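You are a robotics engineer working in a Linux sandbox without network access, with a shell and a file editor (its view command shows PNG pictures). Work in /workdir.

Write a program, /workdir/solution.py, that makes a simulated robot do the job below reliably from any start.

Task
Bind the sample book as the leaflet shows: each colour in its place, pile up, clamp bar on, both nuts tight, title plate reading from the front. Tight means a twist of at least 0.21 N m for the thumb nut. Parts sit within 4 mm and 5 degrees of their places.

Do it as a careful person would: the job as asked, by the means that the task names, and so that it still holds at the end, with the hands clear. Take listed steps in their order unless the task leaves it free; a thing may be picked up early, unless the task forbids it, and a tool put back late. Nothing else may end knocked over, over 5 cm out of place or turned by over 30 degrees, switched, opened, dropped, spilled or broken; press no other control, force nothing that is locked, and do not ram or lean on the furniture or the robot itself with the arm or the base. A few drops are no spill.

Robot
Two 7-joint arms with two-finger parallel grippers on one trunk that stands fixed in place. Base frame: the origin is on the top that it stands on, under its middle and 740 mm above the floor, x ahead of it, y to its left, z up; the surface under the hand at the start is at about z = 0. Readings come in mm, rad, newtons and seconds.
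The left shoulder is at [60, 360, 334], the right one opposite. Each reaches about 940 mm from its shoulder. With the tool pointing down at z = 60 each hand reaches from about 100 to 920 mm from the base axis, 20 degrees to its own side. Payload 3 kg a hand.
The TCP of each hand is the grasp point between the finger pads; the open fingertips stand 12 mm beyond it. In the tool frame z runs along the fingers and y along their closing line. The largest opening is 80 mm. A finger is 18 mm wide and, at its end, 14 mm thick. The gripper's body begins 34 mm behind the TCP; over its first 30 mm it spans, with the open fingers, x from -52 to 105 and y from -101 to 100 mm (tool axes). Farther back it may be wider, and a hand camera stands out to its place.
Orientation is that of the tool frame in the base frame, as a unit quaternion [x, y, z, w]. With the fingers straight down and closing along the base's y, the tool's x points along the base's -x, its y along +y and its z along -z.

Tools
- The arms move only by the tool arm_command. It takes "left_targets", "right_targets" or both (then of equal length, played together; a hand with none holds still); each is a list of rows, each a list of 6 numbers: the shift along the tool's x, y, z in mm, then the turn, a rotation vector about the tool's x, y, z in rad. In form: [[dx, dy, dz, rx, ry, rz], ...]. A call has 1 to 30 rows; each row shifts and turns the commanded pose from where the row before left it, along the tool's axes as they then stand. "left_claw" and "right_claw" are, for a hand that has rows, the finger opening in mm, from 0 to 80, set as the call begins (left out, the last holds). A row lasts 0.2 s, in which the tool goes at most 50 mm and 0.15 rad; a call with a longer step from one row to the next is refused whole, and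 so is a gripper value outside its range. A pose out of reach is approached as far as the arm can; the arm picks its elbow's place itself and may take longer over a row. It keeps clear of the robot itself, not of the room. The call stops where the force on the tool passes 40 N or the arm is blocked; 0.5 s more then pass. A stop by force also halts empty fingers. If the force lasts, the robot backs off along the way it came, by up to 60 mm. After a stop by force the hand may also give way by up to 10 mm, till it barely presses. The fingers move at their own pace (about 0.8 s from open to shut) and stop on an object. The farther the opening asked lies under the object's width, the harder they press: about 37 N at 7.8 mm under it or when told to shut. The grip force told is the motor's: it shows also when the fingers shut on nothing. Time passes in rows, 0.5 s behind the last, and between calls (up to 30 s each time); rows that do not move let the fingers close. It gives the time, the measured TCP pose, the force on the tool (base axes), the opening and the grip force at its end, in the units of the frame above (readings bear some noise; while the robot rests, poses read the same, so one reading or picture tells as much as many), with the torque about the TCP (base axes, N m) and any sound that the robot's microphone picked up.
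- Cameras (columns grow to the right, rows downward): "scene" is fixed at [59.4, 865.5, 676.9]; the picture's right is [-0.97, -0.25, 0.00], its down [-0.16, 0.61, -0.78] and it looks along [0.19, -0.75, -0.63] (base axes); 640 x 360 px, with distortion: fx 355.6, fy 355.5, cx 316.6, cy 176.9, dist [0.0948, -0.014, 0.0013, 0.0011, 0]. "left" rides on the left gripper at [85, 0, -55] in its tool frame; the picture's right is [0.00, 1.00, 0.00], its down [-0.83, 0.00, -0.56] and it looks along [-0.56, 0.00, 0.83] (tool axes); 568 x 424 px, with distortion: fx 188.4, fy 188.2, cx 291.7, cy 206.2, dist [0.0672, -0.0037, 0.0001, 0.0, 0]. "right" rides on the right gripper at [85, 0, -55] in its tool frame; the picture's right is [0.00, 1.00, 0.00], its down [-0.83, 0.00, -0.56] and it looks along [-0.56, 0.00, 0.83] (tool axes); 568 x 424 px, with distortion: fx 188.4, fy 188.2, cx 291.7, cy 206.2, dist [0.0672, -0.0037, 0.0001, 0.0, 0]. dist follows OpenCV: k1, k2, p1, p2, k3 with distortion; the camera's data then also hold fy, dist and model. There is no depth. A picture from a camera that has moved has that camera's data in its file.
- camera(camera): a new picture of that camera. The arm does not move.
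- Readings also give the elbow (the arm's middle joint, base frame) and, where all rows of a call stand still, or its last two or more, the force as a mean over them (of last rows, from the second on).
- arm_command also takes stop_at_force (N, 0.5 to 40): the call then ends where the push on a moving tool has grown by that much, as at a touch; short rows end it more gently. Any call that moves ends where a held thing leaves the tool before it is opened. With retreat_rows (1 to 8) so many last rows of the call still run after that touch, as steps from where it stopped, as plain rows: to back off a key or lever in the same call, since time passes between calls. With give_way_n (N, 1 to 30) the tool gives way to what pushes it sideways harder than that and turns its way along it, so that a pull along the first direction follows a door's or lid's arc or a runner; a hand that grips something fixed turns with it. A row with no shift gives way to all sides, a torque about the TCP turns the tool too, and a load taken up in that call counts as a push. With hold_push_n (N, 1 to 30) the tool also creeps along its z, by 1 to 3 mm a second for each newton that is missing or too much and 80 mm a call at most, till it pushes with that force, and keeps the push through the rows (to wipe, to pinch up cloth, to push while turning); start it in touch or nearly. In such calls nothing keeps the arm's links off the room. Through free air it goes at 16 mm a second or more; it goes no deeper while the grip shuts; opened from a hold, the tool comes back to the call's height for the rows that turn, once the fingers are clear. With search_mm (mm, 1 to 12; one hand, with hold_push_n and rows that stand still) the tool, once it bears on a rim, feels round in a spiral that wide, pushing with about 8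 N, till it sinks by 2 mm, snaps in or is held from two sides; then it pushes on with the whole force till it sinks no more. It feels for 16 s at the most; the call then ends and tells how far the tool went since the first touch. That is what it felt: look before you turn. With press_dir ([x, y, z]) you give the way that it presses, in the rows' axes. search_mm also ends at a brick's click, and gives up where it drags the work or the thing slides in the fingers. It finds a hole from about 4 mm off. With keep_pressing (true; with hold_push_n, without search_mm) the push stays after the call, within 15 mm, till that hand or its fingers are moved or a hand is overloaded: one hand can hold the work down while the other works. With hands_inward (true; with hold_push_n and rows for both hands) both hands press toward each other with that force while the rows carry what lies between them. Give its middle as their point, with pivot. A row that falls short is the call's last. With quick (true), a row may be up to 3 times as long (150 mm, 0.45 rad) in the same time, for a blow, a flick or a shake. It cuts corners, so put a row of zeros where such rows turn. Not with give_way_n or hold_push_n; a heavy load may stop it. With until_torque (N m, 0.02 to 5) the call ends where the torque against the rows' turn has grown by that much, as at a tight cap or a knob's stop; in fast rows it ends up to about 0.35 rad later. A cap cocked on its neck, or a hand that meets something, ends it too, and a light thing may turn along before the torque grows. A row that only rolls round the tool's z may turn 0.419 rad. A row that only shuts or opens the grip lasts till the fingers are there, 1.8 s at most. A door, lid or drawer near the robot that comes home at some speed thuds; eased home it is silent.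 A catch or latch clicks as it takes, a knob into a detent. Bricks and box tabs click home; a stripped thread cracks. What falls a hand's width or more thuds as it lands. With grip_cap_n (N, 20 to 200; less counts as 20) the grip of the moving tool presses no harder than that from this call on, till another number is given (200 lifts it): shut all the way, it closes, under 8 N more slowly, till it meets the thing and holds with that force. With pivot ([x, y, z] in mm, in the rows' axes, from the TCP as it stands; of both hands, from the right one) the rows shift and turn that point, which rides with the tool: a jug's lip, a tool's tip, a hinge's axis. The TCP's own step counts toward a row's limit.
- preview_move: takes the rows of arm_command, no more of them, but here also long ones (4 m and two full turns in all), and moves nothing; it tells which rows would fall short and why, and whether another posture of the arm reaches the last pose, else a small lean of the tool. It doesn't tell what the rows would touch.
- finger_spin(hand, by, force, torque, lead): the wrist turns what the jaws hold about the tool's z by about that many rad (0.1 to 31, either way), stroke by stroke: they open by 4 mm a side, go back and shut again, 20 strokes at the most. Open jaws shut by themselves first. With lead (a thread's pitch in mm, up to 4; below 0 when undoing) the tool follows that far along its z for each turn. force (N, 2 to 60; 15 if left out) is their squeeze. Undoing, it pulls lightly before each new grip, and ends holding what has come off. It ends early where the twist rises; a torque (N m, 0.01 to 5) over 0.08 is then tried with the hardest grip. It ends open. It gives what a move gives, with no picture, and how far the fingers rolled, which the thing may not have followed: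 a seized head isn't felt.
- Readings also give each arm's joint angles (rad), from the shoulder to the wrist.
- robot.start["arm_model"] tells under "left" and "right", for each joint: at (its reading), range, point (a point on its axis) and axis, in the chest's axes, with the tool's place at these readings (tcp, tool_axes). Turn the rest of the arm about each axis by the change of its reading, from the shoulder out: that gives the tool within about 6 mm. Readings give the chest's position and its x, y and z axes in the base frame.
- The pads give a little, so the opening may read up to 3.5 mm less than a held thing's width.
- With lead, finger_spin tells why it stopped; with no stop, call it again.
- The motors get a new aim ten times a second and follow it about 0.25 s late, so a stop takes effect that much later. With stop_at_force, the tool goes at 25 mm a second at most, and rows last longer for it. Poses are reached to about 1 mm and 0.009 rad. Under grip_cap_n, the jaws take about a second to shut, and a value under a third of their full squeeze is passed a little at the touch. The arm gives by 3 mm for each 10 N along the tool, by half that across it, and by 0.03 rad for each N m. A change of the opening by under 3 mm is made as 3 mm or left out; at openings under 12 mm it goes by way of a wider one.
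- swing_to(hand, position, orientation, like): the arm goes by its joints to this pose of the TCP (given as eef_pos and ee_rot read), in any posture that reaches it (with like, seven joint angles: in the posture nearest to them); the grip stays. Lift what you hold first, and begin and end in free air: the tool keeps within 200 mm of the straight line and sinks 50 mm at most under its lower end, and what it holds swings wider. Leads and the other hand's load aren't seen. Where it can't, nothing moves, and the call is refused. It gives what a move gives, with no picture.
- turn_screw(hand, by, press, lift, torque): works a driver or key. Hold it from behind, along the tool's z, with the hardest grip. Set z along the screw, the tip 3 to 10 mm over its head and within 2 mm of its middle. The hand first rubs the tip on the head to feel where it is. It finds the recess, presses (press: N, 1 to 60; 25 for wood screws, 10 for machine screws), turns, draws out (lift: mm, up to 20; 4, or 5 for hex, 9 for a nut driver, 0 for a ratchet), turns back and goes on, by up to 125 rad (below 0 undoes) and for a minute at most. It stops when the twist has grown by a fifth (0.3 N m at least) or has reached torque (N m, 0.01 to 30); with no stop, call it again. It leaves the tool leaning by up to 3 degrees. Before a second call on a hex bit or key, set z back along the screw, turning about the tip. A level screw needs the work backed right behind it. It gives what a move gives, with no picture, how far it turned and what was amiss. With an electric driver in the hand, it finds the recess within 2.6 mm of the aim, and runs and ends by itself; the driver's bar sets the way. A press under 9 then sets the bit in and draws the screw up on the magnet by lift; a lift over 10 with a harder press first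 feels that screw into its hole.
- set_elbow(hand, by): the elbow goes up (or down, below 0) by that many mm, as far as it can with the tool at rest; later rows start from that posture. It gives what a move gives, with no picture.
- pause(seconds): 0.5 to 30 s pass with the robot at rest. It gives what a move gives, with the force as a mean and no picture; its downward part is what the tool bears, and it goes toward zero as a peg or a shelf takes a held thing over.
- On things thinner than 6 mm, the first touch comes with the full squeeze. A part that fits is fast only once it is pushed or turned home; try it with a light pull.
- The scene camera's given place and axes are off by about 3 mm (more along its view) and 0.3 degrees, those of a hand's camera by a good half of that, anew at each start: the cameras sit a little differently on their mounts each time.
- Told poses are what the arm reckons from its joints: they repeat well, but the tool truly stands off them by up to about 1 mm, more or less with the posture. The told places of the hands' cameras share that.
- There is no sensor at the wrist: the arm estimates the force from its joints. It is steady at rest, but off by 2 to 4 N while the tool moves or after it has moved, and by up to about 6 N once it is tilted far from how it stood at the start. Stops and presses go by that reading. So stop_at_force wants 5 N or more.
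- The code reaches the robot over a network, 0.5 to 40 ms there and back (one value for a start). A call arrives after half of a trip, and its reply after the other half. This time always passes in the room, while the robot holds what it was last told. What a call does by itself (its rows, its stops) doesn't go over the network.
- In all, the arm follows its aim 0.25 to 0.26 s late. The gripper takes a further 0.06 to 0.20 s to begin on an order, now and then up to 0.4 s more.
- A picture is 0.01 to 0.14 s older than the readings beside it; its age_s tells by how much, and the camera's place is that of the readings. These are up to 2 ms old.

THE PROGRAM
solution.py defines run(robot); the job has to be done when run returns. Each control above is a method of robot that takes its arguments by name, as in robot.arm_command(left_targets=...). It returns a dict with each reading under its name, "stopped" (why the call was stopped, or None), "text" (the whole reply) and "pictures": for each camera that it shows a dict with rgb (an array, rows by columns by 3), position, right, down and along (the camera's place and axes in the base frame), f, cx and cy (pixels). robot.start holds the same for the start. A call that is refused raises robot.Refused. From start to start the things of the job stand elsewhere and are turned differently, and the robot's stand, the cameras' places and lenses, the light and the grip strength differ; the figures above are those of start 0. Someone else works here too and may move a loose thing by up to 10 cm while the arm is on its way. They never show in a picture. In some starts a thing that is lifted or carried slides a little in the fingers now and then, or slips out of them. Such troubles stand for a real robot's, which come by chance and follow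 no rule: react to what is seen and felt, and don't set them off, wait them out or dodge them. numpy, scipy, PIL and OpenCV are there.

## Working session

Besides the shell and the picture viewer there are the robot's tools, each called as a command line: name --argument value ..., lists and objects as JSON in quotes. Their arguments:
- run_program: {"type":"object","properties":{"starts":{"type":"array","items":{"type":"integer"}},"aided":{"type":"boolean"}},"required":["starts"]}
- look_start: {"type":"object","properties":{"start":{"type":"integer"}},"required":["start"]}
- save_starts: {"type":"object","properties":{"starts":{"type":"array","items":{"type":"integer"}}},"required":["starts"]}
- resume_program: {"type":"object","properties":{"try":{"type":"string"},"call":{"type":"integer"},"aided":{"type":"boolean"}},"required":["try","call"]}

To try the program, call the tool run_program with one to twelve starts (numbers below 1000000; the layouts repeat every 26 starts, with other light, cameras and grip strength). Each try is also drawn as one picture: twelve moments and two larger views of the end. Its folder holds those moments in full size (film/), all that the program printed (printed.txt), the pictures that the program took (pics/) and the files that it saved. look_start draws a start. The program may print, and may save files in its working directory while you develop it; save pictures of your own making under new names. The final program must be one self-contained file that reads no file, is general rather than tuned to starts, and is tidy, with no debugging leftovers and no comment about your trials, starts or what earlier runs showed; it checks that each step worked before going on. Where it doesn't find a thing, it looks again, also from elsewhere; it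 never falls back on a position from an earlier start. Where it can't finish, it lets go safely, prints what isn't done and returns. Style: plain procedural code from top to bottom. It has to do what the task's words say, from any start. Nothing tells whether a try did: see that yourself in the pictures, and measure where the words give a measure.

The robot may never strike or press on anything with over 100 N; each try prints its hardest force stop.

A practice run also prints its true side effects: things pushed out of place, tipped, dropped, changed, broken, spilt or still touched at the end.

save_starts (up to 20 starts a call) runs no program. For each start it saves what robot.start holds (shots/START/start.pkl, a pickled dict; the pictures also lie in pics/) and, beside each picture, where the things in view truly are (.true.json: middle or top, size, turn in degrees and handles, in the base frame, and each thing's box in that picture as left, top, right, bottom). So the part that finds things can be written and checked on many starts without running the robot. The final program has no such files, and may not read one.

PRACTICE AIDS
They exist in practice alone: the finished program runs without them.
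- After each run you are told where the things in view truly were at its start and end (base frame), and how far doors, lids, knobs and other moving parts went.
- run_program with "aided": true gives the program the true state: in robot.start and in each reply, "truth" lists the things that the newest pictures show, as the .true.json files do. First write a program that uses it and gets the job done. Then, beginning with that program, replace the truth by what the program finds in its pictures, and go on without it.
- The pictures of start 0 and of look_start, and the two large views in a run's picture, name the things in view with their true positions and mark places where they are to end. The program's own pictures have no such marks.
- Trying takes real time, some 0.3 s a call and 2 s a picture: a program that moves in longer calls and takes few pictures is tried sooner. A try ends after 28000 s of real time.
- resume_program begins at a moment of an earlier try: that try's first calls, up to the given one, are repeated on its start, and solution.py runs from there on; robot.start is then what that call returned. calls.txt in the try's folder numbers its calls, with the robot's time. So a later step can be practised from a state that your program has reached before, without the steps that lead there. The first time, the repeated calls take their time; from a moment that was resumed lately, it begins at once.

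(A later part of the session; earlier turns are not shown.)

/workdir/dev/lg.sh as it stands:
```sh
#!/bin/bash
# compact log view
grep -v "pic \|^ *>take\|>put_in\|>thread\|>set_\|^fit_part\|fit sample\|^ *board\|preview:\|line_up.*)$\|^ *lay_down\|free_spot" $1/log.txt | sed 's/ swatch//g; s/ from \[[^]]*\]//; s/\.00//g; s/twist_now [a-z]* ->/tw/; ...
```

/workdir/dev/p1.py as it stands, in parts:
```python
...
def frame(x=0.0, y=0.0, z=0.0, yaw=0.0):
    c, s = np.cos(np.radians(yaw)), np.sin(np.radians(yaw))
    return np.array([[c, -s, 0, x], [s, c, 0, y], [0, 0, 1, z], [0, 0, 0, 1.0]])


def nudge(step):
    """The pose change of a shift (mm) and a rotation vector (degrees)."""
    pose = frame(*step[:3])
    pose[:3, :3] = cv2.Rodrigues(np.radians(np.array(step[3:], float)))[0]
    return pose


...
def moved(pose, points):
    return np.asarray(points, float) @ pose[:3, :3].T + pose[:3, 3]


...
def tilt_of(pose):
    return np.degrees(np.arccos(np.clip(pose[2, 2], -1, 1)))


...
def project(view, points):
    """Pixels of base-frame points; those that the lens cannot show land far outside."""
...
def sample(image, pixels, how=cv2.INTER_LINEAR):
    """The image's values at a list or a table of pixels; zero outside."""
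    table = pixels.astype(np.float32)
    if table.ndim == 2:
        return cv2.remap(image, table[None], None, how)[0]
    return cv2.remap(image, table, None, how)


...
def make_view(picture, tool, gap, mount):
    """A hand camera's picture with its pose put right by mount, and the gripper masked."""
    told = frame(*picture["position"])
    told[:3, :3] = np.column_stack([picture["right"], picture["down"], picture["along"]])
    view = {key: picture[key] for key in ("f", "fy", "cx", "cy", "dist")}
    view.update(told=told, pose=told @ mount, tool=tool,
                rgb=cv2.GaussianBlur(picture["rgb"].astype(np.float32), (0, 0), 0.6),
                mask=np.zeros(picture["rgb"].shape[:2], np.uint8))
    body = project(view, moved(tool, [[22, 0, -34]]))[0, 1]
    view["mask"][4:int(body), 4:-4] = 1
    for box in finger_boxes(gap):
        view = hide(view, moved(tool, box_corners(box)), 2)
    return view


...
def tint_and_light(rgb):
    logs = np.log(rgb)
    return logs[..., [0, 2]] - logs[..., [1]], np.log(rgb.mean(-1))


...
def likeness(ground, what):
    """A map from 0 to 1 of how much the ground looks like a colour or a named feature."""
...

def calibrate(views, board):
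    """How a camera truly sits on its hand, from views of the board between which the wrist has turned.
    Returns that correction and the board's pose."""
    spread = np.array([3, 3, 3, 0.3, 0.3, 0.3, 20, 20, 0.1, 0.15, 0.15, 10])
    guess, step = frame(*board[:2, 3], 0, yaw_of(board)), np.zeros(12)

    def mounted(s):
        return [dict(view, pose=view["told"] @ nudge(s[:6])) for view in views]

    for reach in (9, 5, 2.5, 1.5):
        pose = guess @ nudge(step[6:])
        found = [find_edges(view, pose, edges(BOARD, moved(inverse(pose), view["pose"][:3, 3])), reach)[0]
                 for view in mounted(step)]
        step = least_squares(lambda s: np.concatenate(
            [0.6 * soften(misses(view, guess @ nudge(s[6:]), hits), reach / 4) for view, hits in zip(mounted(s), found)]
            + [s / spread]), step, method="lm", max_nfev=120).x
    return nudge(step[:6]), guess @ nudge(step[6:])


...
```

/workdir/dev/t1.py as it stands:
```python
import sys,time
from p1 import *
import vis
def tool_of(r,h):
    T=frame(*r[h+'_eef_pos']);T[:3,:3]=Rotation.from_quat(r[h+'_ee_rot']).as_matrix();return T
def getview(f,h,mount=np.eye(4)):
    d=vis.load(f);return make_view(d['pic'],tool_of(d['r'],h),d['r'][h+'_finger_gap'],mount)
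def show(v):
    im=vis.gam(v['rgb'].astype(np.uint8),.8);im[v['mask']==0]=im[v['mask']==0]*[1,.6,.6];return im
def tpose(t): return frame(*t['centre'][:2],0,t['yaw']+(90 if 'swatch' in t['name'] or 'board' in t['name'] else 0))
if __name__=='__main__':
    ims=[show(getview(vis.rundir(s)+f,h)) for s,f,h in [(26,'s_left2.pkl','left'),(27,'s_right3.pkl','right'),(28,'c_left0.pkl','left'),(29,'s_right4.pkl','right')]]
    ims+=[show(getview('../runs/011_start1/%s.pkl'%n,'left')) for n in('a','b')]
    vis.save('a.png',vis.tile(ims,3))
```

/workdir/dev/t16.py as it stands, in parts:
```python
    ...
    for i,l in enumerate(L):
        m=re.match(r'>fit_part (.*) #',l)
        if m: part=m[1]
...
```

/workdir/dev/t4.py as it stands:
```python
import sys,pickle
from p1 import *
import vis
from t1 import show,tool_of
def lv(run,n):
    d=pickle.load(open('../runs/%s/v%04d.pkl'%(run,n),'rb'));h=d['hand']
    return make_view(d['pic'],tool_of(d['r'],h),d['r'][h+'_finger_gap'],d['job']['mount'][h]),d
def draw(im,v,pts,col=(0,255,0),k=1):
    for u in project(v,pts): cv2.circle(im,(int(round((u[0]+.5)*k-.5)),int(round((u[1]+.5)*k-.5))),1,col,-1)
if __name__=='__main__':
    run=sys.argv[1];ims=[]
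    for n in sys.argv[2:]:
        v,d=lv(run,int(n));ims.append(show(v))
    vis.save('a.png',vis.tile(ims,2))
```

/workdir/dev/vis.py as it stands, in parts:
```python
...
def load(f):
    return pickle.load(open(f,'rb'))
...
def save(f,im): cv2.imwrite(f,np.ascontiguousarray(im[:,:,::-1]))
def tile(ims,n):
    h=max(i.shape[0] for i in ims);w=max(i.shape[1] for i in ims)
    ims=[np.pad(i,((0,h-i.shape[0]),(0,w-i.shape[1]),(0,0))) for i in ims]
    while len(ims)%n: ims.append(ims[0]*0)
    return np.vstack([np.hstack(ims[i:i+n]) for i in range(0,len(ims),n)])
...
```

View /workdir/dev/a.png

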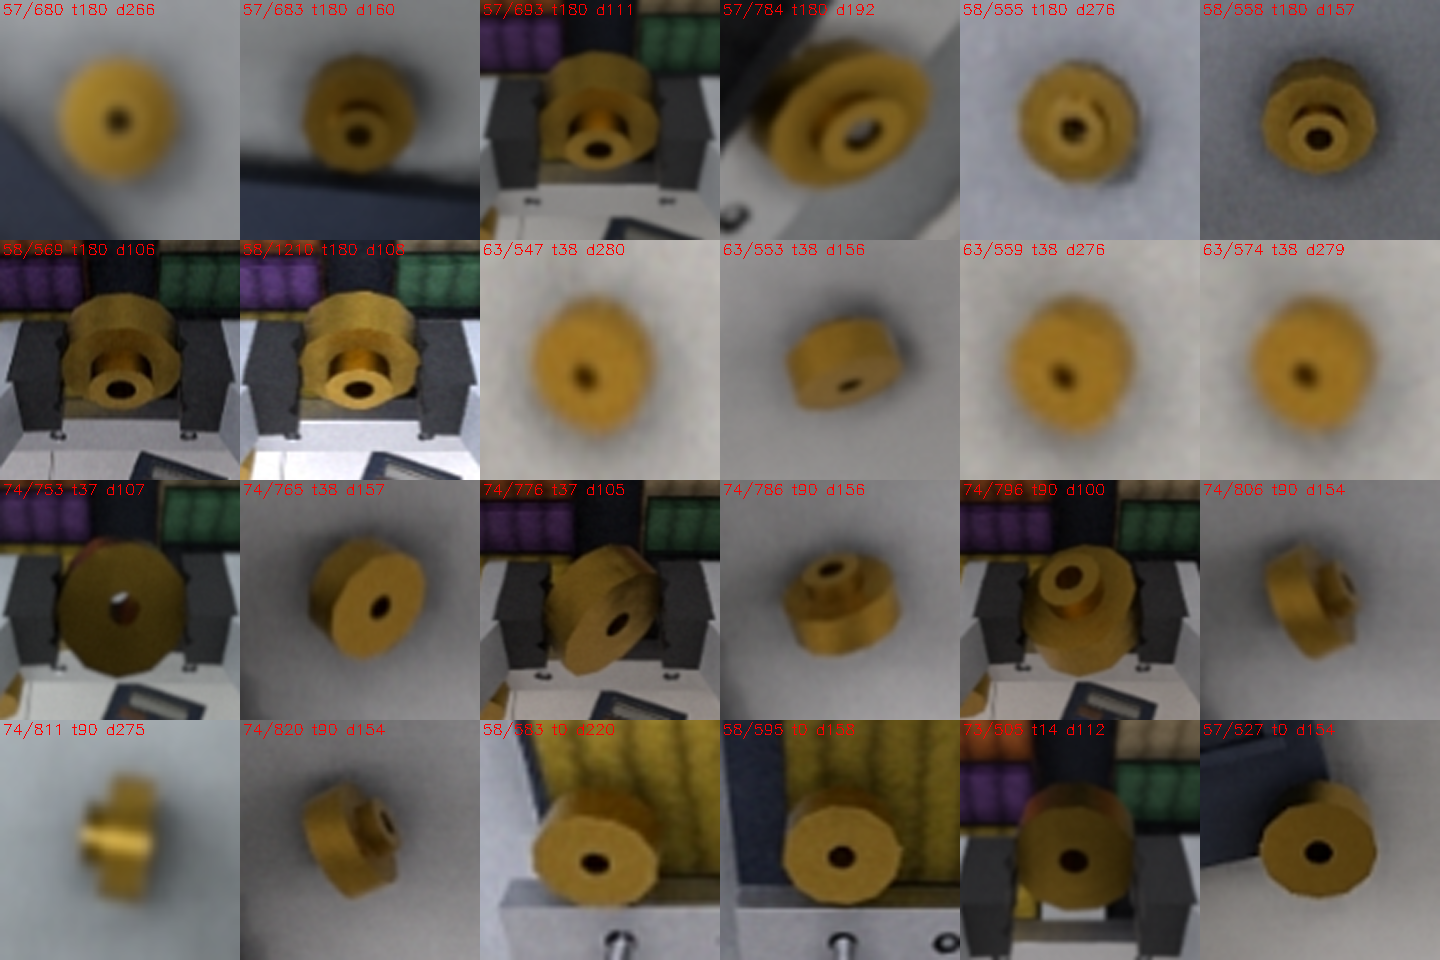

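```bash
cd /workdir
for s in 63 67 68; do echo "=== $s"; dev/lg.sh runs/027_start$s 120 | sed -n '1,/fit_part second/p' | grep -v "^  fit\|^ fit\| take -> (\|put_in -> \[\|sits .* True\|TQ\|see .* True.* 0.0 y" | sed 's/reach_for [a-z ]* \(False\|True\) ->/rf/; s/>fit_part//; s/thread_on -> True//' | tr '\n' '|' | tr -s ' ' | cut -c1-3300; echo; done
```

```text
=== 63
>get_bearings #0|get_bearings -> True| loose 14 missing () [289.7 35.3 0.0 y0.1 t0.0] [476.4 39.2 0.0 y0.0 t0.0]| brown #63| rf (left,[-17.2 0.0 14.0 y-0.0 t-0.0],75,None)|47.84 1.54 | grey #88| rf (right,[-34.5 0.0 14.0 y-0.0 t-0.0],67,None)|47.49 0.99 | blue #112| rf (right,[0.0 0.0 14.0 y-0.0 t-0.0],75,None)|38.98 0.98 | red #135| rf (left,[0.0 0.0 14.0 y-0.0 t-0.0],75,None)|39.47 1.17 | orange #160| rf (left,[0.0 0.0 14.0 y-0.0 t-0.0],75,None)|50.30 51.10 29.10 3.40 2.70 | beige #195| rf (right,[0.0 0.0 14.0 y-0.0 t-0.0],75,None)|31.04 1.54 | purple #224| rf (right,[0.0 0.0 14.0 y180.0 t-0.0],75,None)|42.09 41.89 20.59 1.39 | green #255| rf (left,[0.0 0.0 15.9 y-0.0 t-15.0],67,None)|21.40 1.20 | yellow #286| rf (left,[0.0 0.0 14.0 y180.0 t-0.0],75,None)|10.99 1.49 | black #314| rf (left,[0.0 0.0 14.0 y180.0 t-0.0],75,None)|11.92 1.52 | clamp bar #341| rf (left,[0.0 0.0 14.0 y180.0 t-0.0],44,None)|1.98 0.38 | first nut #367| rf (left,[0.0 0.0 16.1 y-0.0 t8.0],47.40,None)| line_up left first nut [0.4 -0.0 15.9 y-0.1 t8.1] -> None| >lay_down left first nut [0.4 -0.0 15.9 y-0.1 t8.1] #379| put_in -> None| rf (left,[0.0 0.0 15.0 y-0.0 t-0.0],47.40,None)|6.50 set_on_post -> True| >tighten left first nut [377.2 -21.9 72.3 y0.2 t0.1] #406|0.39 0.50 0.40 tighten -> True| second nut #529|

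=== 67
>get_bearings #0|get_bearings -> True| loose 14 missing () [339.2 85.2 0.0 y-0.3 t0.1] [520.6 43.5 0.0 y0.0 t0.0]| brown #63| rf (left,[0.0 0.0 15.1 y-0.0 t8.0],75,None)|48.04 1.54 | grey #86| rf (right,[0.0 0.0 14.0 y-0.0 t-0.0],75,None)|48.13 0.73 | blue #113| rf (right,[0.0 0.0 14.0 y-0.0 t-0.0],75,None)|38.81 0.91 | red #135| rf (left,[0.0 0.0 14.0 y180.0 t-0.0],75,None)|59.64 59.64 38.94 1.44 | orange #171| rf (left,[0.0 0.0 14.0 y180.0 t-0.0],75,None)|29.60 0.90 | beige #196| rf (right,[0.0 0.0 14.0 y-0.0 t-0.0],75,None)|28.89 1.19 | purple #226| rf (left,[-36.0 0.0 15.1 y-0.0 t-8.0],67,None)|20.25 1.85 | green #252| rf (left,[0.0 0.0 15.1 y180.0 t-8.0],67,None)| line_up left green [0.2 0.0 14.7 y179.9 t-7.8] -> None| >lay_down left green [0.2 0.0 14.7 y179.9 t-7.8] #264| put_in -> None| rf (left,[0.0 0.0 14.0 y-0.0 t-0.0],75,None)|21.84 1.14 | yellow #299| rf (right,[0.0 0.0 14.0 y-0.0 t-0.0],75,None)| !! #313 t460 (157.20,-12.40,89.20) row 5: the held thing left the tool |(1 travels failed) line_up right yellow [-0.1 0.3 14.2 y-0.0 t0.1] -> None| >look_for yellow #316| look_for -> True| put_in -> None| rf (right,[0.0 0.0 14.0 y-0.0 t-0.0],75,None)|12.02 1.12 | black #345| rf (right,[0.0 0.0 14.0 y180.0 t-0.0],75,None)|12.24 1.54 | clamp bar #370| rf (left,[0.0 0.0 14.0 y-0.0 t-0.0],44,None)|2.38 0.18 | first nut #398|(1 travels failed) rf (left,[0.0 0.0 17.6 y15.0 t23.0],39.40,None)| line_up left first nut [-0.1 -0.1 17.4 y15.1 t23.3] -> None| >lay_down left first nut [-0.1 -0.1 17.4 y15.1 t23.3] #410| put_in -> None| rf (left,[0.0 0.0 15.0 y15.0 t-0.0],47.40,None)|14.79 14.69 14.59 14.79 14.69 14.59 14.49 14.49 7.89 set_on_post -> True| >tighten left first nut [424.1 27.3 73.5 y-0.3 t0.4] #469|0.40 0.49 0.57 tighten -> True| second nut #599|

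=== 68
>get_bearings #0|get_bearings -> True| loose 14 missing () [340.5 85.3 -0.0 y-0.1 t0.1] [533.9 83.0 0.0 y0.0 t0.0]| brown #63| rf (left,[0.0 0.0 14.0 y-0.0 t-0.0],75,None)|48.06 1.66 | grey #90| rf (right,[0.0 0.0 14.0 y-0.0 t-0.0],75,None)|47.82 0.82 | blue #117| rf (right,[0.0 0.0 14.0 y-0.0 t-0.0],75,None)|38.58 1.28 | red #139| rf (left,[-14.5 0.0 14.0 y-0.0 t-0.0],75,None)|39.05 1.75 | orange #163| rf (left,[0.0 0.0 14.0 y-0.0 t-0.0],75,None)|30.43 1.13 | beige #188| rf (right,[0.0 0.0 14.0 y-0.0 t-0.0],75,None)| rf (right,[0.0 0.0 14.0 y-0.0 t-0.0],75,None)|29.94 1.04 | purple #230| rf (left,[0.0 0.0 16.9 y180.0 t30.0],67,None)| line_up left purple [-0.3 0.3 16.9 y-179.8 t30.1] -> None| >lay_down left purple [-0.3 0.3 16.9 y-179.8 t30.1] #244| put_in -> None| rf (right,[0.0 0.0 14.0 y-0.0 t-0.0],75,None)|20.30 1.60 | green #279| rf (right,[0.0 0.0 14.0 y-0.0 t-0.0],75,None)|40.63 42.03 21.73 1.83 | yellow #310| rf (left,[-56.5 11.0 17.3 y90.0 t-22.0],0,[ 75.9 -40.4 0. ])| rf (left,[12.5 0.0 14.0 y180.0 t-0.0],67,None)|12.21 1.51 | black #349| rf (right,[0.0 0.0 14.0 y-0.0 t-0.0],75,None)|11.91 0.91 | clamp bar #377| rf (left,[0.0 0.0 14.0 y-0.0 t-0.0],44,None)|2.22 0.12 | first nut #403| rf (right,[0.0 0.0 15.0 y15.0 t-0.0],47.40,None)|6.29 set_on_post -> True| >tighten right first nut [428.7 28.3 71.6 y0.2 t0.3] #421|0.03 0.02 0.10 0 0.10 0.12 0.37 0.16 tighten -> True| second nut #484|
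```

```bash
cd /workdir; echo "sits False:"; grep -H -B6 "sits.*False" runs/027_*/log.txt | grep "sits\|fit .*truth" | grep -v nut | cut -c10-170 | head -20; echo "line_up None (not nuts/plate69):"; grep -H "line_up.*None" runs/027_*/log.txt | grep -v "start69.*plate" | cut -c10-120 | head -40; echo; for s in 57 58 61 63 67 68 69 73 74 75 77 80; do echo -n "$s: "; awk '/>thread_on|>set_on_post|>set_in_pocket/{n=0;on=1} /sink/{if(on && $NF>3 && $(NF-2)==6)n++} /^ *(thread_on|set_on_post|set_in_pocket) ->/{printf "%d%s ", n, ($3=="True"?"":"F"); on=0}' runs/027_start$s/log.txt; echo; done
```

```text
sits False:
line_up None (not nuts/plate69):
start58/log.txt:  line_up right green swatch [36.3 0.0 17.0 y0.1 t40.3] -> None
start58/log.txt:  line_up left first nut [-0.1 0.2 16.9 y15.0 t7.7] -> None
start61/log.txt:  line_up right grey swatch [34.5 -0.0 14.3 y0.2 t-7.9] -> None
start61/log.txt:  line_up right beige swatch [0.3 0.1 14.5 y179.6 t0.2] -> None
start61/log.txt:  line_up left purple swatch [18.4 -0.3 16.8 y0.3 t40.1] -> None
start61/log.txt:  line_up left black swatch [0.2 0.0 14.9 y-0.0 t-0.3] -> None
start61/log.txt:  line_up left black swatch [-0.1 0.5 16.1 y-0.5 t8.1] -> None
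start63/log.txt:  line_up left first nut [0.4 -0.0 15.9 y-0.1 t8.1] -> None
start67/log.txt:  line_up left green swatch [0.2 0.0 14.7 y179.9 t-7.8] -> None
start67/log.txt:  line_up right yellow swatch [-0.1 0.3 14.2 y-0.0 t0.1] -> None
start67/log.txt:  line_up left first nut [-0.1 -0.1 17.4 y15.1 t23.3] -> None
start67/log.txt:  line_up left title plate [0.1 -0.3 18.4 y-0.0 t-8.0] -> None
start68/log.txt:  line_up left purple swatch [-0.3 0.3 16.9 y-179.8 t30.1] -> None
start68/log.txt:  line_up right second nut [0.1 0.2 15.7 y135.3 t-8.0] -> None
start69/log.txt:  line_up left orange swatch [-0.4 -0.6 16.7 y-179.8 t29.8] -> None
start69/log.txt:  line_up left orange swatch [0.6 -0.5 16.8 y-179.8 t29.8] -> None
start73/log.txt:  line_up right blue swatch [-0.3 0.3 14.3 y-0.0 t-0.0] -> None
start73/log.txt:  line_up left orange swatch [-0.5 0.1 14.2 y0.2 t0.1] -> None
start73/log.txt:  line_up left second nut [-0.3 0.7 17.0 y44.9 t14.5] -> None
start73/log.txt:  line_up right title plate [0.6 -0.3 17.9 y-179.8 t0.5] -> None
start74/log.txt:  line_up right first nut [-0.1 0.1 15.9 y119.6 t-7.5] -> None
start74/log.txt:  line_up left second nut [-0.1 -0.0 14.8 y-0.1 t-0.1] -> None
start74/log.txt:  line_up right second nut [-0.1 0.2 14.0 y75.4 t0.0] -> None
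start74/log.txt:  line_up right second nut [0.1 0.2 14.5 y149.7 t-0.1] -> None
start75/log.txt:  line_up left purple swatch [36.5 -0.0 16.3 y0.2 t39.9] -> None
start75/log.txt:  line_up right first nut [0.6 -0.1 15.2 y45.0 t-0.0] -> None
start75/log.txt:  line_up right first nut [-0.3 -0.1 15.9 y75.0 t-0.1] -> None
start75/log.txt:  line_up right first nut [0.6 0.2 15.0 y150.4 t-0.2] -> None
start75/log.txt:  line_up right first nut [-0.3 -0.3 15.3 y-135.0 t-0.4] -> None
start75/log.txt:  line_up left second nut [0.1 -0.2 16.9 y15.1 t14.8] -> None
start75/log.txt:  line_up left second nut [-0.3 -0.5 15.5 y15.3 t-0.1] -> None
start75/log.txt:  line_up left second nut [-0.4 0.2 14.5 y14.8 t-0.0] -> None
start75/log.txt:  line_up left second nut [-0.4 -0.3 14.9 y14.8 t-0.0] -> None
start75/log.txt:  line_up left second nut [0.1 0.1 15.0 y15.4 t0.1] -> None
start75/log.txt:  line_up left second nut [-0.3 -0.1 15.3 y15.0 t0.1] -> None
start75/log.txt:  line_up left second nut [-0.3 -0.6 14.7 y15.4 t0.1] -> None
start75/log.txt:  line_up left second nut [-0.4 -0.1 14.9 y14.9 t-0.0] -> None
start75/log.txt:  line_up left second nut [0.1 -0.3 14.7 y14.9 t0.2] -> None
start75/log.txt:  line_up left second nut [-0.6 0.8 15.2 y14.9 t-0.1] -> None
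start75/log.txt:  line_up left second nut [-0.3 -0.1 14.4 y14.9 t-0.1] -> None

57: 1 1 1 1 1 1 1 1 1 2 0 1 9 1 
58: 1 1F 1 1 1 1 1 1 1 1 1 0 1 1 1 1 
61: 1 1 1 1 1 3 1 1 3 1 
63: 1 1 1 1 3 1 3 1 1 1 0 1 
67: 1 1 1 3 1 1 1 1 1 1 0 9 1 1 
68: 1 1 1 1 1 1 1 3 1 1 0 1 1 1 
69: 3 1 1 3 1 1 1 1 1 1 0 1 3 
73: 1 1 1 1 1 3 1 1 1 1 0 3 1 1 
74: 1 1 1 3 1 1 1 1 1 1 0 1 
75: 3 1 3 1 1 3 1 1 3 1 0 3 1 
77: 3 1 1 1 1 5 1 1 1 3 
80: 1 1 1F 1F 1F 1 1 1 1 3 1 1 1 
```

```bash
cd /workdir; dev/lg.sh runs/027_start80 140 | sed -n '/fit_part red/,/fit_part orange/p' | cut -c1-200 | head -40; echo; dev/lg.sh runs/027_start58 140 | sed -n '/fit_part grey/,/fit_part blue/p' | cut -c1-200;  echo; grep -v preview runs/027_start67/log.txt | sed -n '/fit_part first/,/>tighten/p' | tail -32 | grep -v "sink" | cut -c1-150
```

```text
>fit_part red #223
  reach_for red False -> (left,[0.0 0.0 14.0 y-0.0 t-0.0],75,None)
  see red True [425.9 446.9 0.0 y19.8 t0.0] truth (425,447,5) -70 0
 take -> (left,[-1.0 -0.1 14.0 y-0.4 t0.2])
  INJECTED DROP red [336.5 89.8 97.5 y-0.4 t0.2]
  >look_for red #243
   see red True [341.6 63.6 4.8 y-0.4 t10.3] truth (340,63,10) -90 12
  look_for -> True
 put_in -> None
  reach_for red False -> (left,[0.0 0.0 14.0 y-0.0 t-0.0],67,None)
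  see red True [340.3 62.6 6.9 y-0.5 t11.3] truth (340,63,10) -90 12
  touch (341.10,59.60,21.60)
  see red True [340.7 63.2 6.7 y-0.5 t11.7] truth (340,63,10) -90 12
  reach_for red False -> (left,[0.0 0.0 14.0 y-0.0 t-0.0],67,None)
  see red True [340.0 63.6 6.6 y-0.4 t11.2] truth (340,63,10) -90 12
  touch (340.40,61.10,21.70)
  see red True [340.4 63.4 6.7 y-0.4 t11.6] truth (340,63,10) -90 12
  reach_for red True -> (left,[89.5 15.5 15.0 y-90.0 t-0.0],0,[-56.   0.   0.])
  see red True [340.9 63.3 5.5 y-0.0 t11.4] truth (340,63,10) -90 12
  see red True [328.7 60.3 0.0 y0.1 t0.0] truth (328,62,5) -90 0
  reach_for red False -> (left,[-89.5 15.5 15.0 y-90.0 t-0.0],0,[ 49.4 -26.3   0. ])
  see red True [328.2 61.3 0.0 y-0.7 t0.0] truth (328,62,5) -90 0
  see red True [371.6 48.8 0.0 y1.6 t0.0] truth (371,50,5) -89 0
  reach_for red False -> (left,[92.2 8.8 17.9 y-120.0 t40.0],0,[-86.   0.   0.])
  see red False  truth (371,50,5) -89 0
  >look_for red #301
   see red True [372.1 49.7 1.5 y0.9 t4.2] truth (371,50,5) -89 0
  look_for -> True
  see red True [306.4 24.7 2.6 y20.3 t5.2] truth (305,24,5) -70 0
  reach_for red False -> (right,[0.0 0.0 14.0 y-0.0 t-0.0],75,None)
  see red True [306.1 24.0 0.0 y20.3 t0.0] truth (305,24,5) -70 0
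 take -> (right,[0.3 0.1 13.8 y-0.0 t-0.2])
  fit red ([319.8 185.3 98.0 y-0.5 t0.4],0.92) off [0.7 0.5 -0.1 y-0.0 t0.4] truth (318,185,102) -91 0
40.73 1.13   thread_on -> True
 put_in -> [372.0 227.8 20.0 y-0.3 t0.3]
 fit red ([372.6 227.6 18.2 y-0.1 t0.8],0.77) off [1.6 0.2 -0.8 y0.1 t0.8] truth (371,228,25) -90 0
 sits right red -> True
>fit_part orange #346

>fit_part grey #85
  reach_for grey False -> (right,[-34.5 0.0 14.0 y-0.0 t-0.0],75,None)
  see grey True [431.4 -78.8 0.0 y3.7 t0.0] truth (431,-79,5) -86 0
 take -> (right,[-34.2 0.3 13.2 y0.2 t-0.1])
  fit grey ([355.3 86.2 98.7 y-0.0 t0.4],0.83) off [1.1 0.8 0.5 y-0.2 t0.2] truth (354,86,103) -90 0
48 5.50 5.50 5.50   thread_on -> False
  fit grey ([357.0 84.9 93.3 y0.2 t0.3],0.76) off [1.1 -0.1 -1.1 y0.2 t0.3] truth (356,85,98) -90 0
47.61 0.61   thread_on -> True
 put_in -> [360.5 127.1 10.6 y-0.1 t0.2]
 fit grey ([359.8 127.0 8.7 y-0.1 t1.3],0.90) off [0.2 -0.7 -1.2 y-0.2 t1.4] truth (359,127,16) -90 0
 sits right grey -> True
>fit_part blue #128

 take -> (left,[-0.1 -0.1 17.4 y15.1 t23.3])
 >put_in left first nut [-0.1 -0.1 17.4 y15.1 t23.3] #410
  line_up left first nut [-0.1 -0.1 17.4 y15.1 t23.3] -> None
  >lay_down left first nut [-0.1 -0.1 17.4 y15.1 t23.3] #410
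   free_spot first nut left [-0.1 -0.1 17.4 y15.1 t23.3] -> [378.8 445.4 0.0 y0.0 t0.0]
  lay_down -> None
 put_in -> None
 >take first nut #417
  reach_for first nut False -> (left,[0.0 0.0 15.0 y15.0 t-0.0],47.40,None)
  pic 420 left [379.2 445.4 84.7 y15.2 t0.0]
  see first nut True [378.1 445.3 0.0 y-0.0 t0.0] ((379.00,445.00,8.00),51.00,0) ((332.00,-182.00,8.00),109.00,0)
 take -> (left,[0.1 0.8 14.7 y15.1 t-0.1])
 >put_in left first nut [0.1 0.8 14.7 y15.1 t-0.1] #428
  pic 431 left [319.5 84.7 112.4 y-0.5 t0.1]
  fit first nut ([318.9 85.2 98.1 y-15.5 t0.5],0.78) off [-0.6 1.1 0.4 y0.0 t0.3] ((320.00,85.00,105.00),34.00,0) ((332.00,-182.00,8.00),109.00,0)
  fit first nut ([319.1 85.3 97.9 y-15.5 t0.4],0.78) off [-0.4 1.2 4.2 y0.0 t0.2] ((320.00,85.00,105.00),34.00,0) ((332.00,-182.00,8.00),109.00,0)
  fit first nut ([316.0 85.2 99.6 y-15.5 t4.2],0.88) off [-2.1 0.6 1.6 y0.0 t2.0] ((320.00,85.00,105.00),34.00,0) ((332.00,-182.00,8.00),109.00,0)
  board True [339.4 84.9 0.2 y-0.4 t0.0] truth (340.00,85.00,39.00) -90.00 0
  line_up left first nut [0.1 0.8 14.7 y15.1 t-0.1] -> ([3.5 -0.4 12.8 y0.0 t0.0],[427.0 27.3 65.6 y-0.4 t0.0])
  >set_on_post left first nut [3.5 -0.4 12.8 y0.0 t0.0] [427.0 27.3 65.6 y-0.4 t0.0] #432
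  set_on_post -> True
 put_in -> [424.1 27.3 73.5 y-0.3 t0.4]
 >tighten left first nut [424.1 27.3 73.5 y-0.3 t0.4] #469
```

```bash
cd /workdir; dev/lg.sh runs/027_start80 140 | sed -n '/fit_part blue/,/fit_part red/p' | cut -c1-200 | head -40; dev/lg.sh runs/027_start61 140 | sed -n '/fit_part clamp/,$p' | sed -n '24,44p'
```

```text
>fit_part blue #113
  reach_for blue False -> (right,[0.0 0.0 14.0 y-0.0 t-0.0],75,None)
  see blue True [396.6 -71.5 0.0 y3.6 t0.0] truth (397,-72,5) -86 0
 take -> (right,[-0.1 -0.4 13.6 y-0.0 t0.0])
  INJECTED DROP blue [352.1 215.2 98.7 y-0.3 t0.2]
  >look_for blue #135
   see blue True [318.2 224.5 35.3 y3.2 t21.4] truth (320,222,25) -90 0
  look_for -> True
 put_in -> None
(2 travels failed)   reach_for blue False -> (left,[14.5 0.0 14.0 y-0.0 t-0.0],75,None)
  see blue True [321.9 222.4 17.2 y-0.8 t2.5] truth (320,222,25) -90 0
  reach_for blue False -> (left,[14.5 0.0 15.1 y-0.0 t8.0],75,None)
  see blue True [321.2 221.6 18.0 y0.1 t2.5] truth (320,222,25) -90 0
 take -> (left,[14.2 0.1 15.1 y0.0 t8.0])
  fit blue ([319.9 184.5 100.7 y-0.6 t2.8],0.77) off [0.2 0.3 3.0 y0.0 t2.8] truth (319,184,104) -91 2
38.72 5.22 4.92 4.92   thread_on -> False
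  fit blue ([318.8 185.0 99.4 y-1.1 t1.6],0.94) off [-0.1 0.4 1.3 y-0.6 t1.6] truth (318,185,103) -91 1
39.14 5.04 5.04 5.04   thread_on -> False
  fit blue ([316.5 185.1 98.2 y-0.4 t0.2],0.90) off [-0.2 -0.1 0.1 y0.0 t0.1] truth (316,185,102) -90 0
39.33 4.23 4.23 4.03   thread_on -> False
  >lay_down left blue [13.5 -0.0 12.8 y0.1 t5.0] #191
 put_in -> None
  reach_for blue False -> (left,[0.0 0.0 14.0 y-0.0 t-0.0],75,None)
  see blue True [333.5 22.0 0.0 y-0.4 t0.0] truth (333,22,5) -90 0
 take -> (left,[0.4 0.2 14.0 y0.0 t0.2])
  fit blue ([320.2 184.9 97.7 y-0.3 t0.4],0.75) off [0.8 0.2 0.1 y0.1 t0.2] truth (319,185,102) -90 0
38.04 1.04   thread_on -> True
 put_in -> [371.1 141.4 20.3 y-0.2 t0.2]
 fit blue ([372.2 140.7 18.0 y-0.5 t0.5],0.85) off [1.2 -0.7 -0.8 y-0.1 t0.5] truth (370,141,25) -90 0
 sits left blue -> True
>fit_part red #223
  see clamp bar False  truth (329,-9,34) 89 20
  >look_for clamp bar #562
   see clamp bar False  truth (329,-9,34) 89 20
   see clamp bar True [321.3 73.8 32.0 y96.7 t12.8] truth (329,-9,34) 89 20
  look_for -> True
  reach_for clamp bar False -> (left,[-74.0 0.0 15.1 y180.0 t8.0],36,None)
  see clamp bar False  truth (329,-9,34) 89 20
  >look_for clamp bar #573
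   see clamp bar False  truth (329,-9,34) 89 20
   see clamp bar False  truth (329,-9,34) 89 20
   see clamp bar True [328.6 -6.2 32.3 y-89.7 t21.3] truth (329,-9,34) 89 20
  look_for -> True
  reach_for clamp bar False -> (right,[0.0 0.0 14.0 y180.0 t-0.0],44,None)
  see clamp bar False  truth (329,-9,34) 89 20
  >look_for clamp bar #587
   see clamp bar False  truth (329,-9,34) 89 20
   see clamp bar True [329.1 61.6 53.7 y99.5 t16.6] truth (329,-9,34) 89 20
  look_for -> True
  reach_for clamp bar False -> (left,[-18.5 0.0 14.0 y180.0 t-0.0],44,None)
  see clamp bar False  truth (329,-9,34) 89 20
  >look_for clamp bar #598
```

```bash
cd /workdir/dev; grep -B1 "see clamp" ../runs/027_start61/log.txt | grep -A1 pic | grep -v "^--" | paste - - | cut -c1-130 | head -12; ls ../runs/027_start77/ | sed -n '/v05[0-2]/p' | tr '\n' ' '; ls ../runs/027_start80/ | sed -n '/v060/p' | tr '\n' ' '; python3 - <<'E'
from t4 import *
ims=[]
for run,n in (('027_start61',533),('027_start61',538),('027_start61',541),('027_start61',544),('027_start77',512),('027_start80',607)):
    try: v,d=lv(run,n); ims.append(d['pic']['rgb'])
    except Exception as e: print(e)
vis.save('a.png',vis.tile(ims,3))
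E
```

```text
  pic 513 left [275.5 582.3 83.8 y-7.5 t-0.2]	  see clamp bar True [274.3 583.1 0.0 y172.4 t0.0] truth (274.00,582.00,5.00) 172.00
   pic 533 left [337.2 10.3 189.5 y-51.4 t15.2]	   see clamp bar True [329.0 -5.9 32.1 y-90.6 t21.1] truth (329.00,-9.00,34.00) 89
  pic 538 right [329.5 -37.5 106.8 y89.5 t-20.9]	  see clamp bar False  truth (329.00,-9.00,34.00) 89.00 20
   pic 541 right [329.7 -5.9 189.7 y52.7 t15.3]	   see clamp bar False  truth (329.00,-9.00,34.00) 89.00 20
   pic 544 right [328.8 -6.7 190.0 y142.7 t15.0]	   see clamp bar True [320.9 74.4 31.4 y-84.3 t15.4] truth (329.00,-9.00,34.00) 8
  pic 549 left [346.1 -15.7 125.7 y-84.5 t19.0]	  see clamp bar True [329.0 -6.5 30.0 y-89.3 t20.9] truth (329.00,-9.00,34.00) 89.
  pic 554 right [334.8 -36.1 107.7 y90.8 t-20.6]	  see clamp bar False  truth (329.00,-9.00,34.00) 89.00 20
   pic 557 right [329.0 -6.6 190.0 y52.5 t14.8]	   see clamp bar True [330.0 -6.8 30.5 y86.9 t20.7] truth (329.00,-9.00,34.00) 89.
  pic 562 right [319.3 -34.4 108.8 y86.5 t-19.5]	  see clamp bar False  truth (329.00,-9.00,34.00) 89.00 20
   pic 565 right [329.4 -6.7 190.2 y52.6 t15.0]	   see clamp bar False  truth (329.00,-9.00,34.00) 89.00 20
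   pic 568 right [329.7 -7.0 189.9 y142.9 t15.0]	   see clamp bar True [321.3 73.8 32.0 y96.7 t12.8] truth (329.00,-9.00,34.00) 89
  pic 573 left [341.6 9.7 132.2 y-83.4 t-3.1]	  see clamp bar False  truth (329.00,-9.00,34.00) 89.00 20
v0506.pkl v0512.pkl v0518.pkl v0521.pkl v0601.pkl v0607.pkl 
```

View /workdir/dev/a.png

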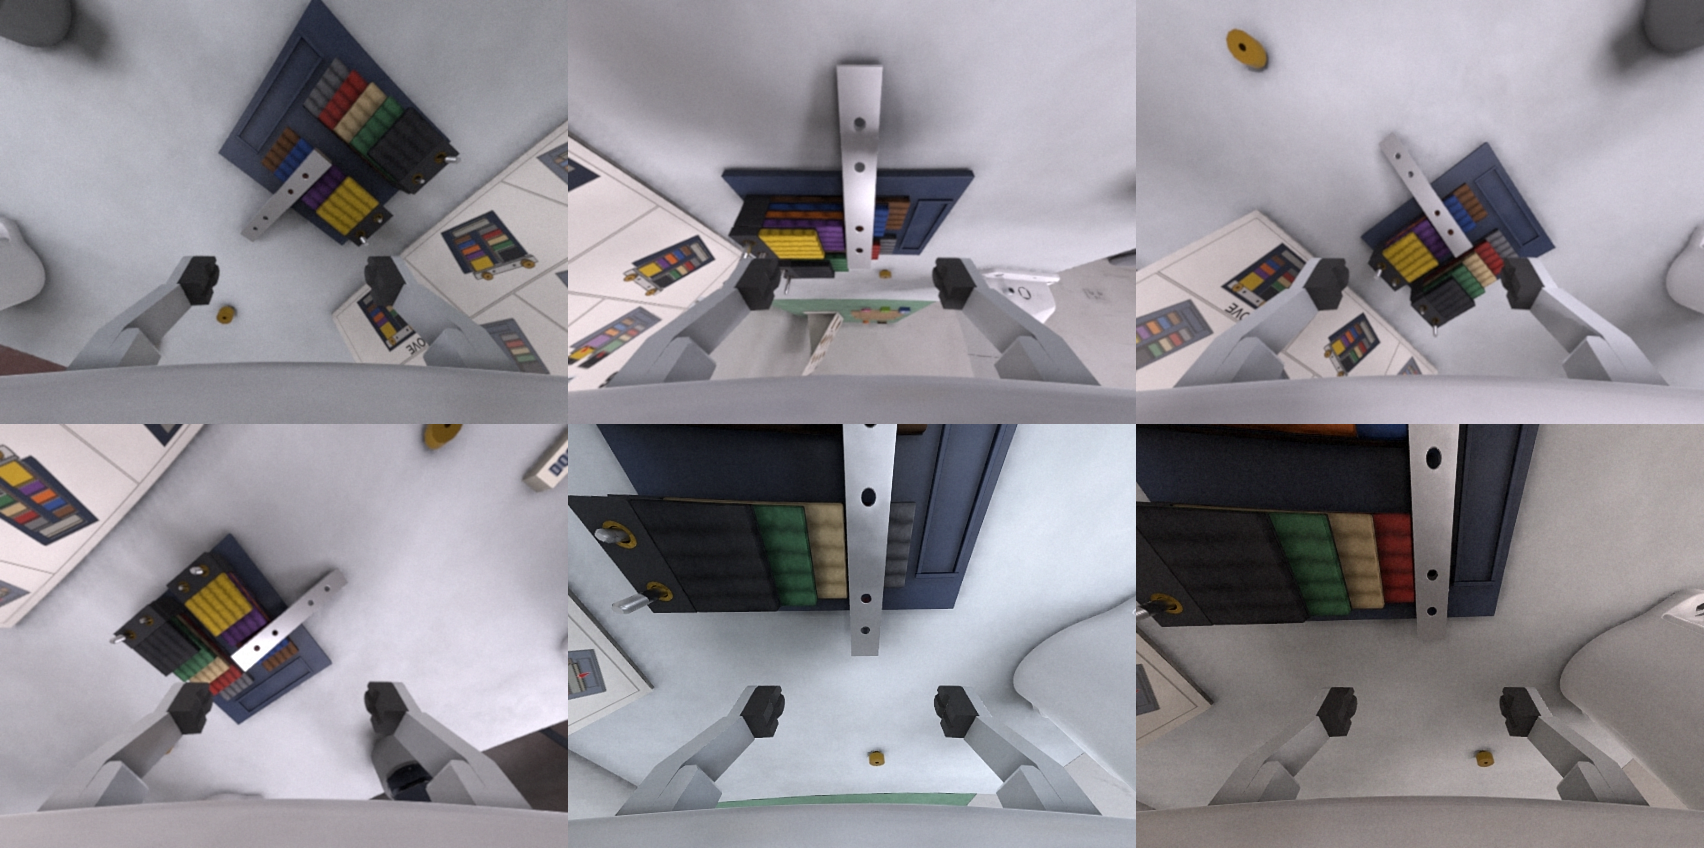

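```bash
cd /workdir/dev; python3 - <<'E'
s=open('p1.py').read()
new='''def draw_nuts(eye, rays, middles, axes):
    """For many nuts at once, how far each ray from the eye meets the nut, and how far its hole."""
    start = (eye - middles).astype(np.float32)
    axes, rays = axes.astype(np.float32), rays.astype(np.float32)
    height, square = (start * axes).sum(1)[:, None], (start * start).sum(1)[:, None]
    rise, toward = axes @ rays.T + 1e-7, start @ rays.T

    def within(radius, far):
        off_axis = np.sqrt(np.maximum(square + far * (2 * toward + far) - (height + far * rise) ** 2, 0))
        return np.clip(0.5 + (radius - off_axis) / 1.5, 0, 1)

    nearest, cover = (height * rise - toward) / (1.00001 - rise ** 2), 0
    for radius, low, high in ((13.9, -1.5, 7.5), (6.3, -7.5, -1.5)):            # head and collar
        one, two = (low - height) / rise, (high - height) / rise
        cover = np.maximum(cover, within(radius, np.clip(nearest, np.minimum(one, two), np.maximum(one, two))))
    return cover, within(3.1, (np.sign(height) * 7.5 - height) / rise) * (np.abs(height) > 7.5)


def fit_nut(view, tint, guess):
    """The pose of a nut near a guessed one, whichever way up it lies, with its y level; and how well it matches."""
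    eye, middle = view["pose"][:3, 3], moved(guess, [0, 0, 7.5])
    sight = (middle - eye) / np.linalg.norm(middle - eye)
    across = np.linalg.svd(sight[None])[2][1:]
    steps = np.arange(-27, 28, 1.5)
    points = middle + np.dstack(np.meshgrid(steps, steps)) @ across
    pixels = project(view, points)
    hue, light = tint_and_light(sample(view["rgb"], pixels) + 1)
    patch = dict(hue=hue - tint.astype(np.float32), light=light, step=1.5)
    brass = likeness(patch, "brass")
    filled = cv2.morphologyEx(brass, cv2.MORPH_CLOSE, cv2.getStructuringElement(cv2.MORPH_ELLIPSE, (7, 7)))
    hole = np.maximum(filled - brass, filled * np.clip((cv2.medianBlur(light, 5 * 1) * 0 + cv2.morphologyEx(light, cv2.MORPH_CLOSE, np.ones((7, 7), np.uint8)) - light - 0.2) / 0.5, 0, 1))
    seen = (sample(view["mask"], pixels, cv2.INTER_NEAREST) > 0) & (np.linalg.norm(points - middle, axis=2) < 27)
    rays = points[seen] - eye
    rays /= np.linalg.norm(rays, axis=1, keepdims=True)
    filled, hole, dice = filled[seen], hole[seen], np.random.default_rng(0)
    if filled.sum() < 40:
        return guess, 0.0
    middles, axes = np.tile(filled @ points[seen] / filled.sum(), (60, 1)), dice.normal(size=(60, 3))
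    for scale in (1, 0.8, 0.6, 0.45, 0.3, 0.2, 0.15, 0.1):
        middles = np.repeat(middles, 12, 0) + scale * (2.5 * dice.normal(size=(720, 3)) + 5 * dice.normal(size=(720, 1)) * sight)
        axes = np.repeat(axes, 12, 0) + scale * 0.25 * dice.normal(size=(720, 3))
        axes /= np.linalg.norm(axes, axis=1, keepdims=True)
        cover, bore = draw_nuts(eye, rays, middles, axes)
        scores = 1 - ((cover - filled) ** 2 + 3 * (bore - hole) ** 2).sum(1) / max(filled.sum(), 200)
        best = np.argsort(-scores)[:60]
        middles, axes = middles[best], axes[best]
    x, y, z = axes[:10].mean(0)
    pose = frame(*middles[:10].mean(0), np.degrees(np.arctan2(y, x))) @ nudge([0, 0, 0, 0, np.degrees(np.arctan2(np.hypot(x, y), z)), 0])
    fit_nut.debug = patch, seen, filled, hole, cover[best[0]], bore[best[0]], sample(view["rgb"], pixels)
    return pose @ frame(z=-7.5), float(scores.max())


def calibrate('''
s=s.replace("def calibrate(",new,1)
open('p1.py','w').write(s)
E
cat > t19.py <<'E'
# fit_nut against truth
import glob,time
from t4 import *
rng=np.random.default_rng(1)
def cases():
    out=[];cnt={}
    for run in sorted(glob.glob('../runs/027_*')):
        for f in sorted(glob.glob(run+'/v*.pkl')):
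            d=pickle.load(open(f,'rb')); h=d['hand']
            if not d['job']['tint'] or len(d['job']['placed'])<11: continue
            for t in d['truth']:
                if 'nut' in t['name']:
                    c=np.array(t['centre']); dist=np.linalg.norm(np.array(d['pic']['position'])-c)
                    if dist<300 and not 70<c[2]<80:
                        k=(run,tuple(np.round(c/4)),t['tilt'],dist//60); cnt[k]=cnt.get(k,0)+1
                        if cnt[k]<=(3 if t['tilt']>5 or 12<c[2]<70 else 1): out.append((run.split('/')[-1],int(f[-8:-4]),c,t['tilt'],dist))
    return out
import os
if not os.path.exists('cache/nc.pkl'): pickle.dump(cases(),open('cache/nc.pkl','wb'))
C=pickle.load(open('cache/nc.pkl','rb'))
ims=[];res=[]
for run,n,c,tilt,dist in C:
    v,d=lv(run,n)
    if sample(v['mask'],project(v,c[None]),cv2.INTER_NEAREST)[0]==0: continue
    t0=time.time();g=frame(*(c+rng.normal(size=3)*3-[0,0,7.5]))
    p,s=fit_nut(v,d['job']['tint'][d['hand']],g); e=moved(p,[0,0,7.5])-c
    res.append((dist,tilt,tilt_of(p),s,*e,c[2]))
    bad=abs(tilt_of(p)-tilt)>(8 if dist<130 else 14) or np.linalg.norm(e)>dist/35
    if bad and dist<float(sys.argv[1]):
        print(run[-2:],n,'d%d z%d tilt %d -> %d s%.2f'%(dist,c[2],tilt,tilt_of(p),s),e.round(1))
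        if s>0 and len(ims)<24:
            patch,seen,filled,hole,cover,bore,rgb=fit_nut.debug
            def im(a,b):
                o=np.zeros(seen.shape+(3,));o[seen]=np.stack([a,a-b,a-b],1).clip(0,1)*255;return o
            x=cv2.resize(np.hstack([rgb.clip(0,255),im(filled,hole),im(cover,bore)]).astype(np.uint8),None,fx=3.5,fy=3.5,interpolation=cv2.INTER_NEAREST)
            cv2.putText(x,'%s/%d %d>%d'%(run[-2:],n,tilt,tilt_of(p)),(2,12),0,.45,(0,255,0),1);ims.append(x)
R=np.array(res);print(len(R),time.time()-t0)
for lo,hi in ((0,130),(130,200),(200,300)):
    r=R[(R[:,0]>lo)&(R[:,0]<=hi)];print(lo,hi,len(r),'tilt err',np.percentile(abs(r[:,2]-r[:,1]),[50,90]).round(1),'score',np.percentile(r[:,3],[5,50]).round(2),'pos med',np.median(r[:,4:7],0).round(1),'abs90',np.percentile(abs(r[:,4:7]),90,0).round(1))
if ims: vis.save('a.png',vis.tile(ims,4))
E
export OMP_NUM_THREADS=1; time python3 t19.py 200
```

```text
57 527 d154 z19 tilt 0 -> 79 s0.79 [ 0.5  1.1 -2. ]
57 538 d104 z107 tilt 1 -> 2 s0.88 [-6.6 -0.9  3.8]
57 693 d108 z105 tilt 180 -> 171 s0.75 [-3.3 -0.3  2.8]
58 526 d158 z8 tilt 0 -> 7 s0.93 [ 3.2  0.7 -4.3]
58 569 d106 z107 tilt 180 -> 171 s0.63 [-2.8 -0.   2.7]
58 589 d197 z63 tilt 0 -> 52 s0.51 [-25.1   6.7  24.4]
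58 595 d157 z63 tilt 0 -> 68 s0.47 [-23.5   7.3  34. ]
58 603 d152 z63 tilt 0 -> 41 s0.45 [-24.2   5.8  28.2]
58 606 d151 z63 tilt 0 -> 64 s0.49 [-25.4   5.2  37.7]
58 932 d101 z107 tilt 0 -> 5 s0.90 [-4.5  0.3  2.4]
58 1201 d159 z8 tilt 180 -> 177 s0.94 [ 0.5  2.5 -5.4]
58 1210 d108 z106 tilt 180 -> 172 s0.70 [-3.9 -0.5  2.9]
63 370 d158 z8 tilt 0 -> 2 s0.99 [ 3.  -0.2 -6.5]
63 400 d106 z106 tilt 0 -> 3 s0.94 [-9.2  0.5  5.7]
67 403 d159 z8 tilt 0 -> 12 s0.96 [ 2.1  1.7 -7.5]
67 431 d106 z105 tilt 0 -> 3 s0.91 [-7.9  0.3  4.6]
67 613 d106 z102 tilt 1 -> 2 s0.89 [-6.8  0.8  4.9]
68 417 d103 z105 tilt 0 -> 3 s0.91 [-6.9 -0.5  5. ]
68 628 d158 z8 tilt 0 -> 162 s0.97 [-1.   2.1 -0.6]
69 625 d155 z8 tilt 0 -> 162 s0.98 [2.2 0.6 1. ]
69 636 d105 z106 tilt 0 -> 1 s0.85 [-7.2  0.3  4.5]
69 1034 d105 z106 tilt 0 -> 4 s0.85 [-9.1  1.3  5.2]
73 488 d166 z29 tilt 16 -> 7 s0.48 [-12.3   4.9  17.6]
73 685 d159 z8 tilt 0 -> 5 s0.94 [  2.6   2.3 -10.7]
73 710 d104 z105 tilt 0 -> 1 s0.92 [-7.6 -0.4  4.6]
74 458 d158 z8 tilt 0 -> 161 s0.98 [-1.7  1.9 -1.7]
74 474 d157 z8 tilt 0 -> 1 s0.98 [ 0.9  1.2 -4.5]
74 483 d106 z106 tilt 0 -> 3 s0.90 [-7.9 -0.9  4.6]
74 741 d152 z30 tilt 38 -> 22 s0.93 [-7.9  1.3  8.1]
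74 744 d160 z30 tilt 38 -> 23 s0.96 [-6.3  0.5  6.2]
74 753 d105 z108 tilt 37 -> 33 s0.91 [ 2.1  0.4 -2.5]
74 776 d103 z108 tilt 37 -> 30 s0.78 [-7.2 -0.   4.4]
74 806 d151 z13 tilt 90 -> 74 s0.68 [  6.7   9.4 -14.3]
74 820 d151 z13 tilt 90 -> 76 s0.71 [  7.4   9.1 -13.7]
74 835 d151 z13 tilt 90 -> 74 s0.69 [  7.    8.7 -13.5]
74 1009 d149 z13 tilt 90 -> 81 s0.74 [ 1.3  3.9 -7.7]
75 606 d105 z106 tilt 0 -> 4 s0.88 [-8.5  1.2  5.4]
75 904 d109 z99 tilt 11 -> 45 s0.76 [-32.5   4.3  17.9]
75 950 d105 z105 tilt 8 -> 128 s0.81 [1.2 0.8 0.6]
75 972 d107 z97 tilt 10 -> 6 s0.60 [-8.  -0.3  5.5]
75 994 d102 z102 tilt 8 -> 58 s0.65 [-27.2  -1.5  16.9]
75 1023 d105 z101 tilt 10 -> 79 s0.56 [-22.7  -6.   15.1]
75 1077 d161 z8 tilt 0 -> 3 s0.97 [ 3.5  1.4 -8.1]
93 0.15647101402282715
0 130 23 tilt err [ 4.9 47. ] score [0.61 0.85] pos med [-7.2 -0.   4.6] abs90 [20.   1.4 13.2]
130 200 47 tilt err [ 3.8 65.9] score [0.48 0.95] pos med [ 0.7  0.8 -2. ] abs90 [ 9.7  6.1 15.6]
200 300 23 tilt err [ 15. 149.] score [0.39 0.86] pos med [-3.  -0.2 -5. ] abs90 [20.7 22.9 27.4]
real	0m16.409s
user	0m14.641s
sys	0m1.419s
```

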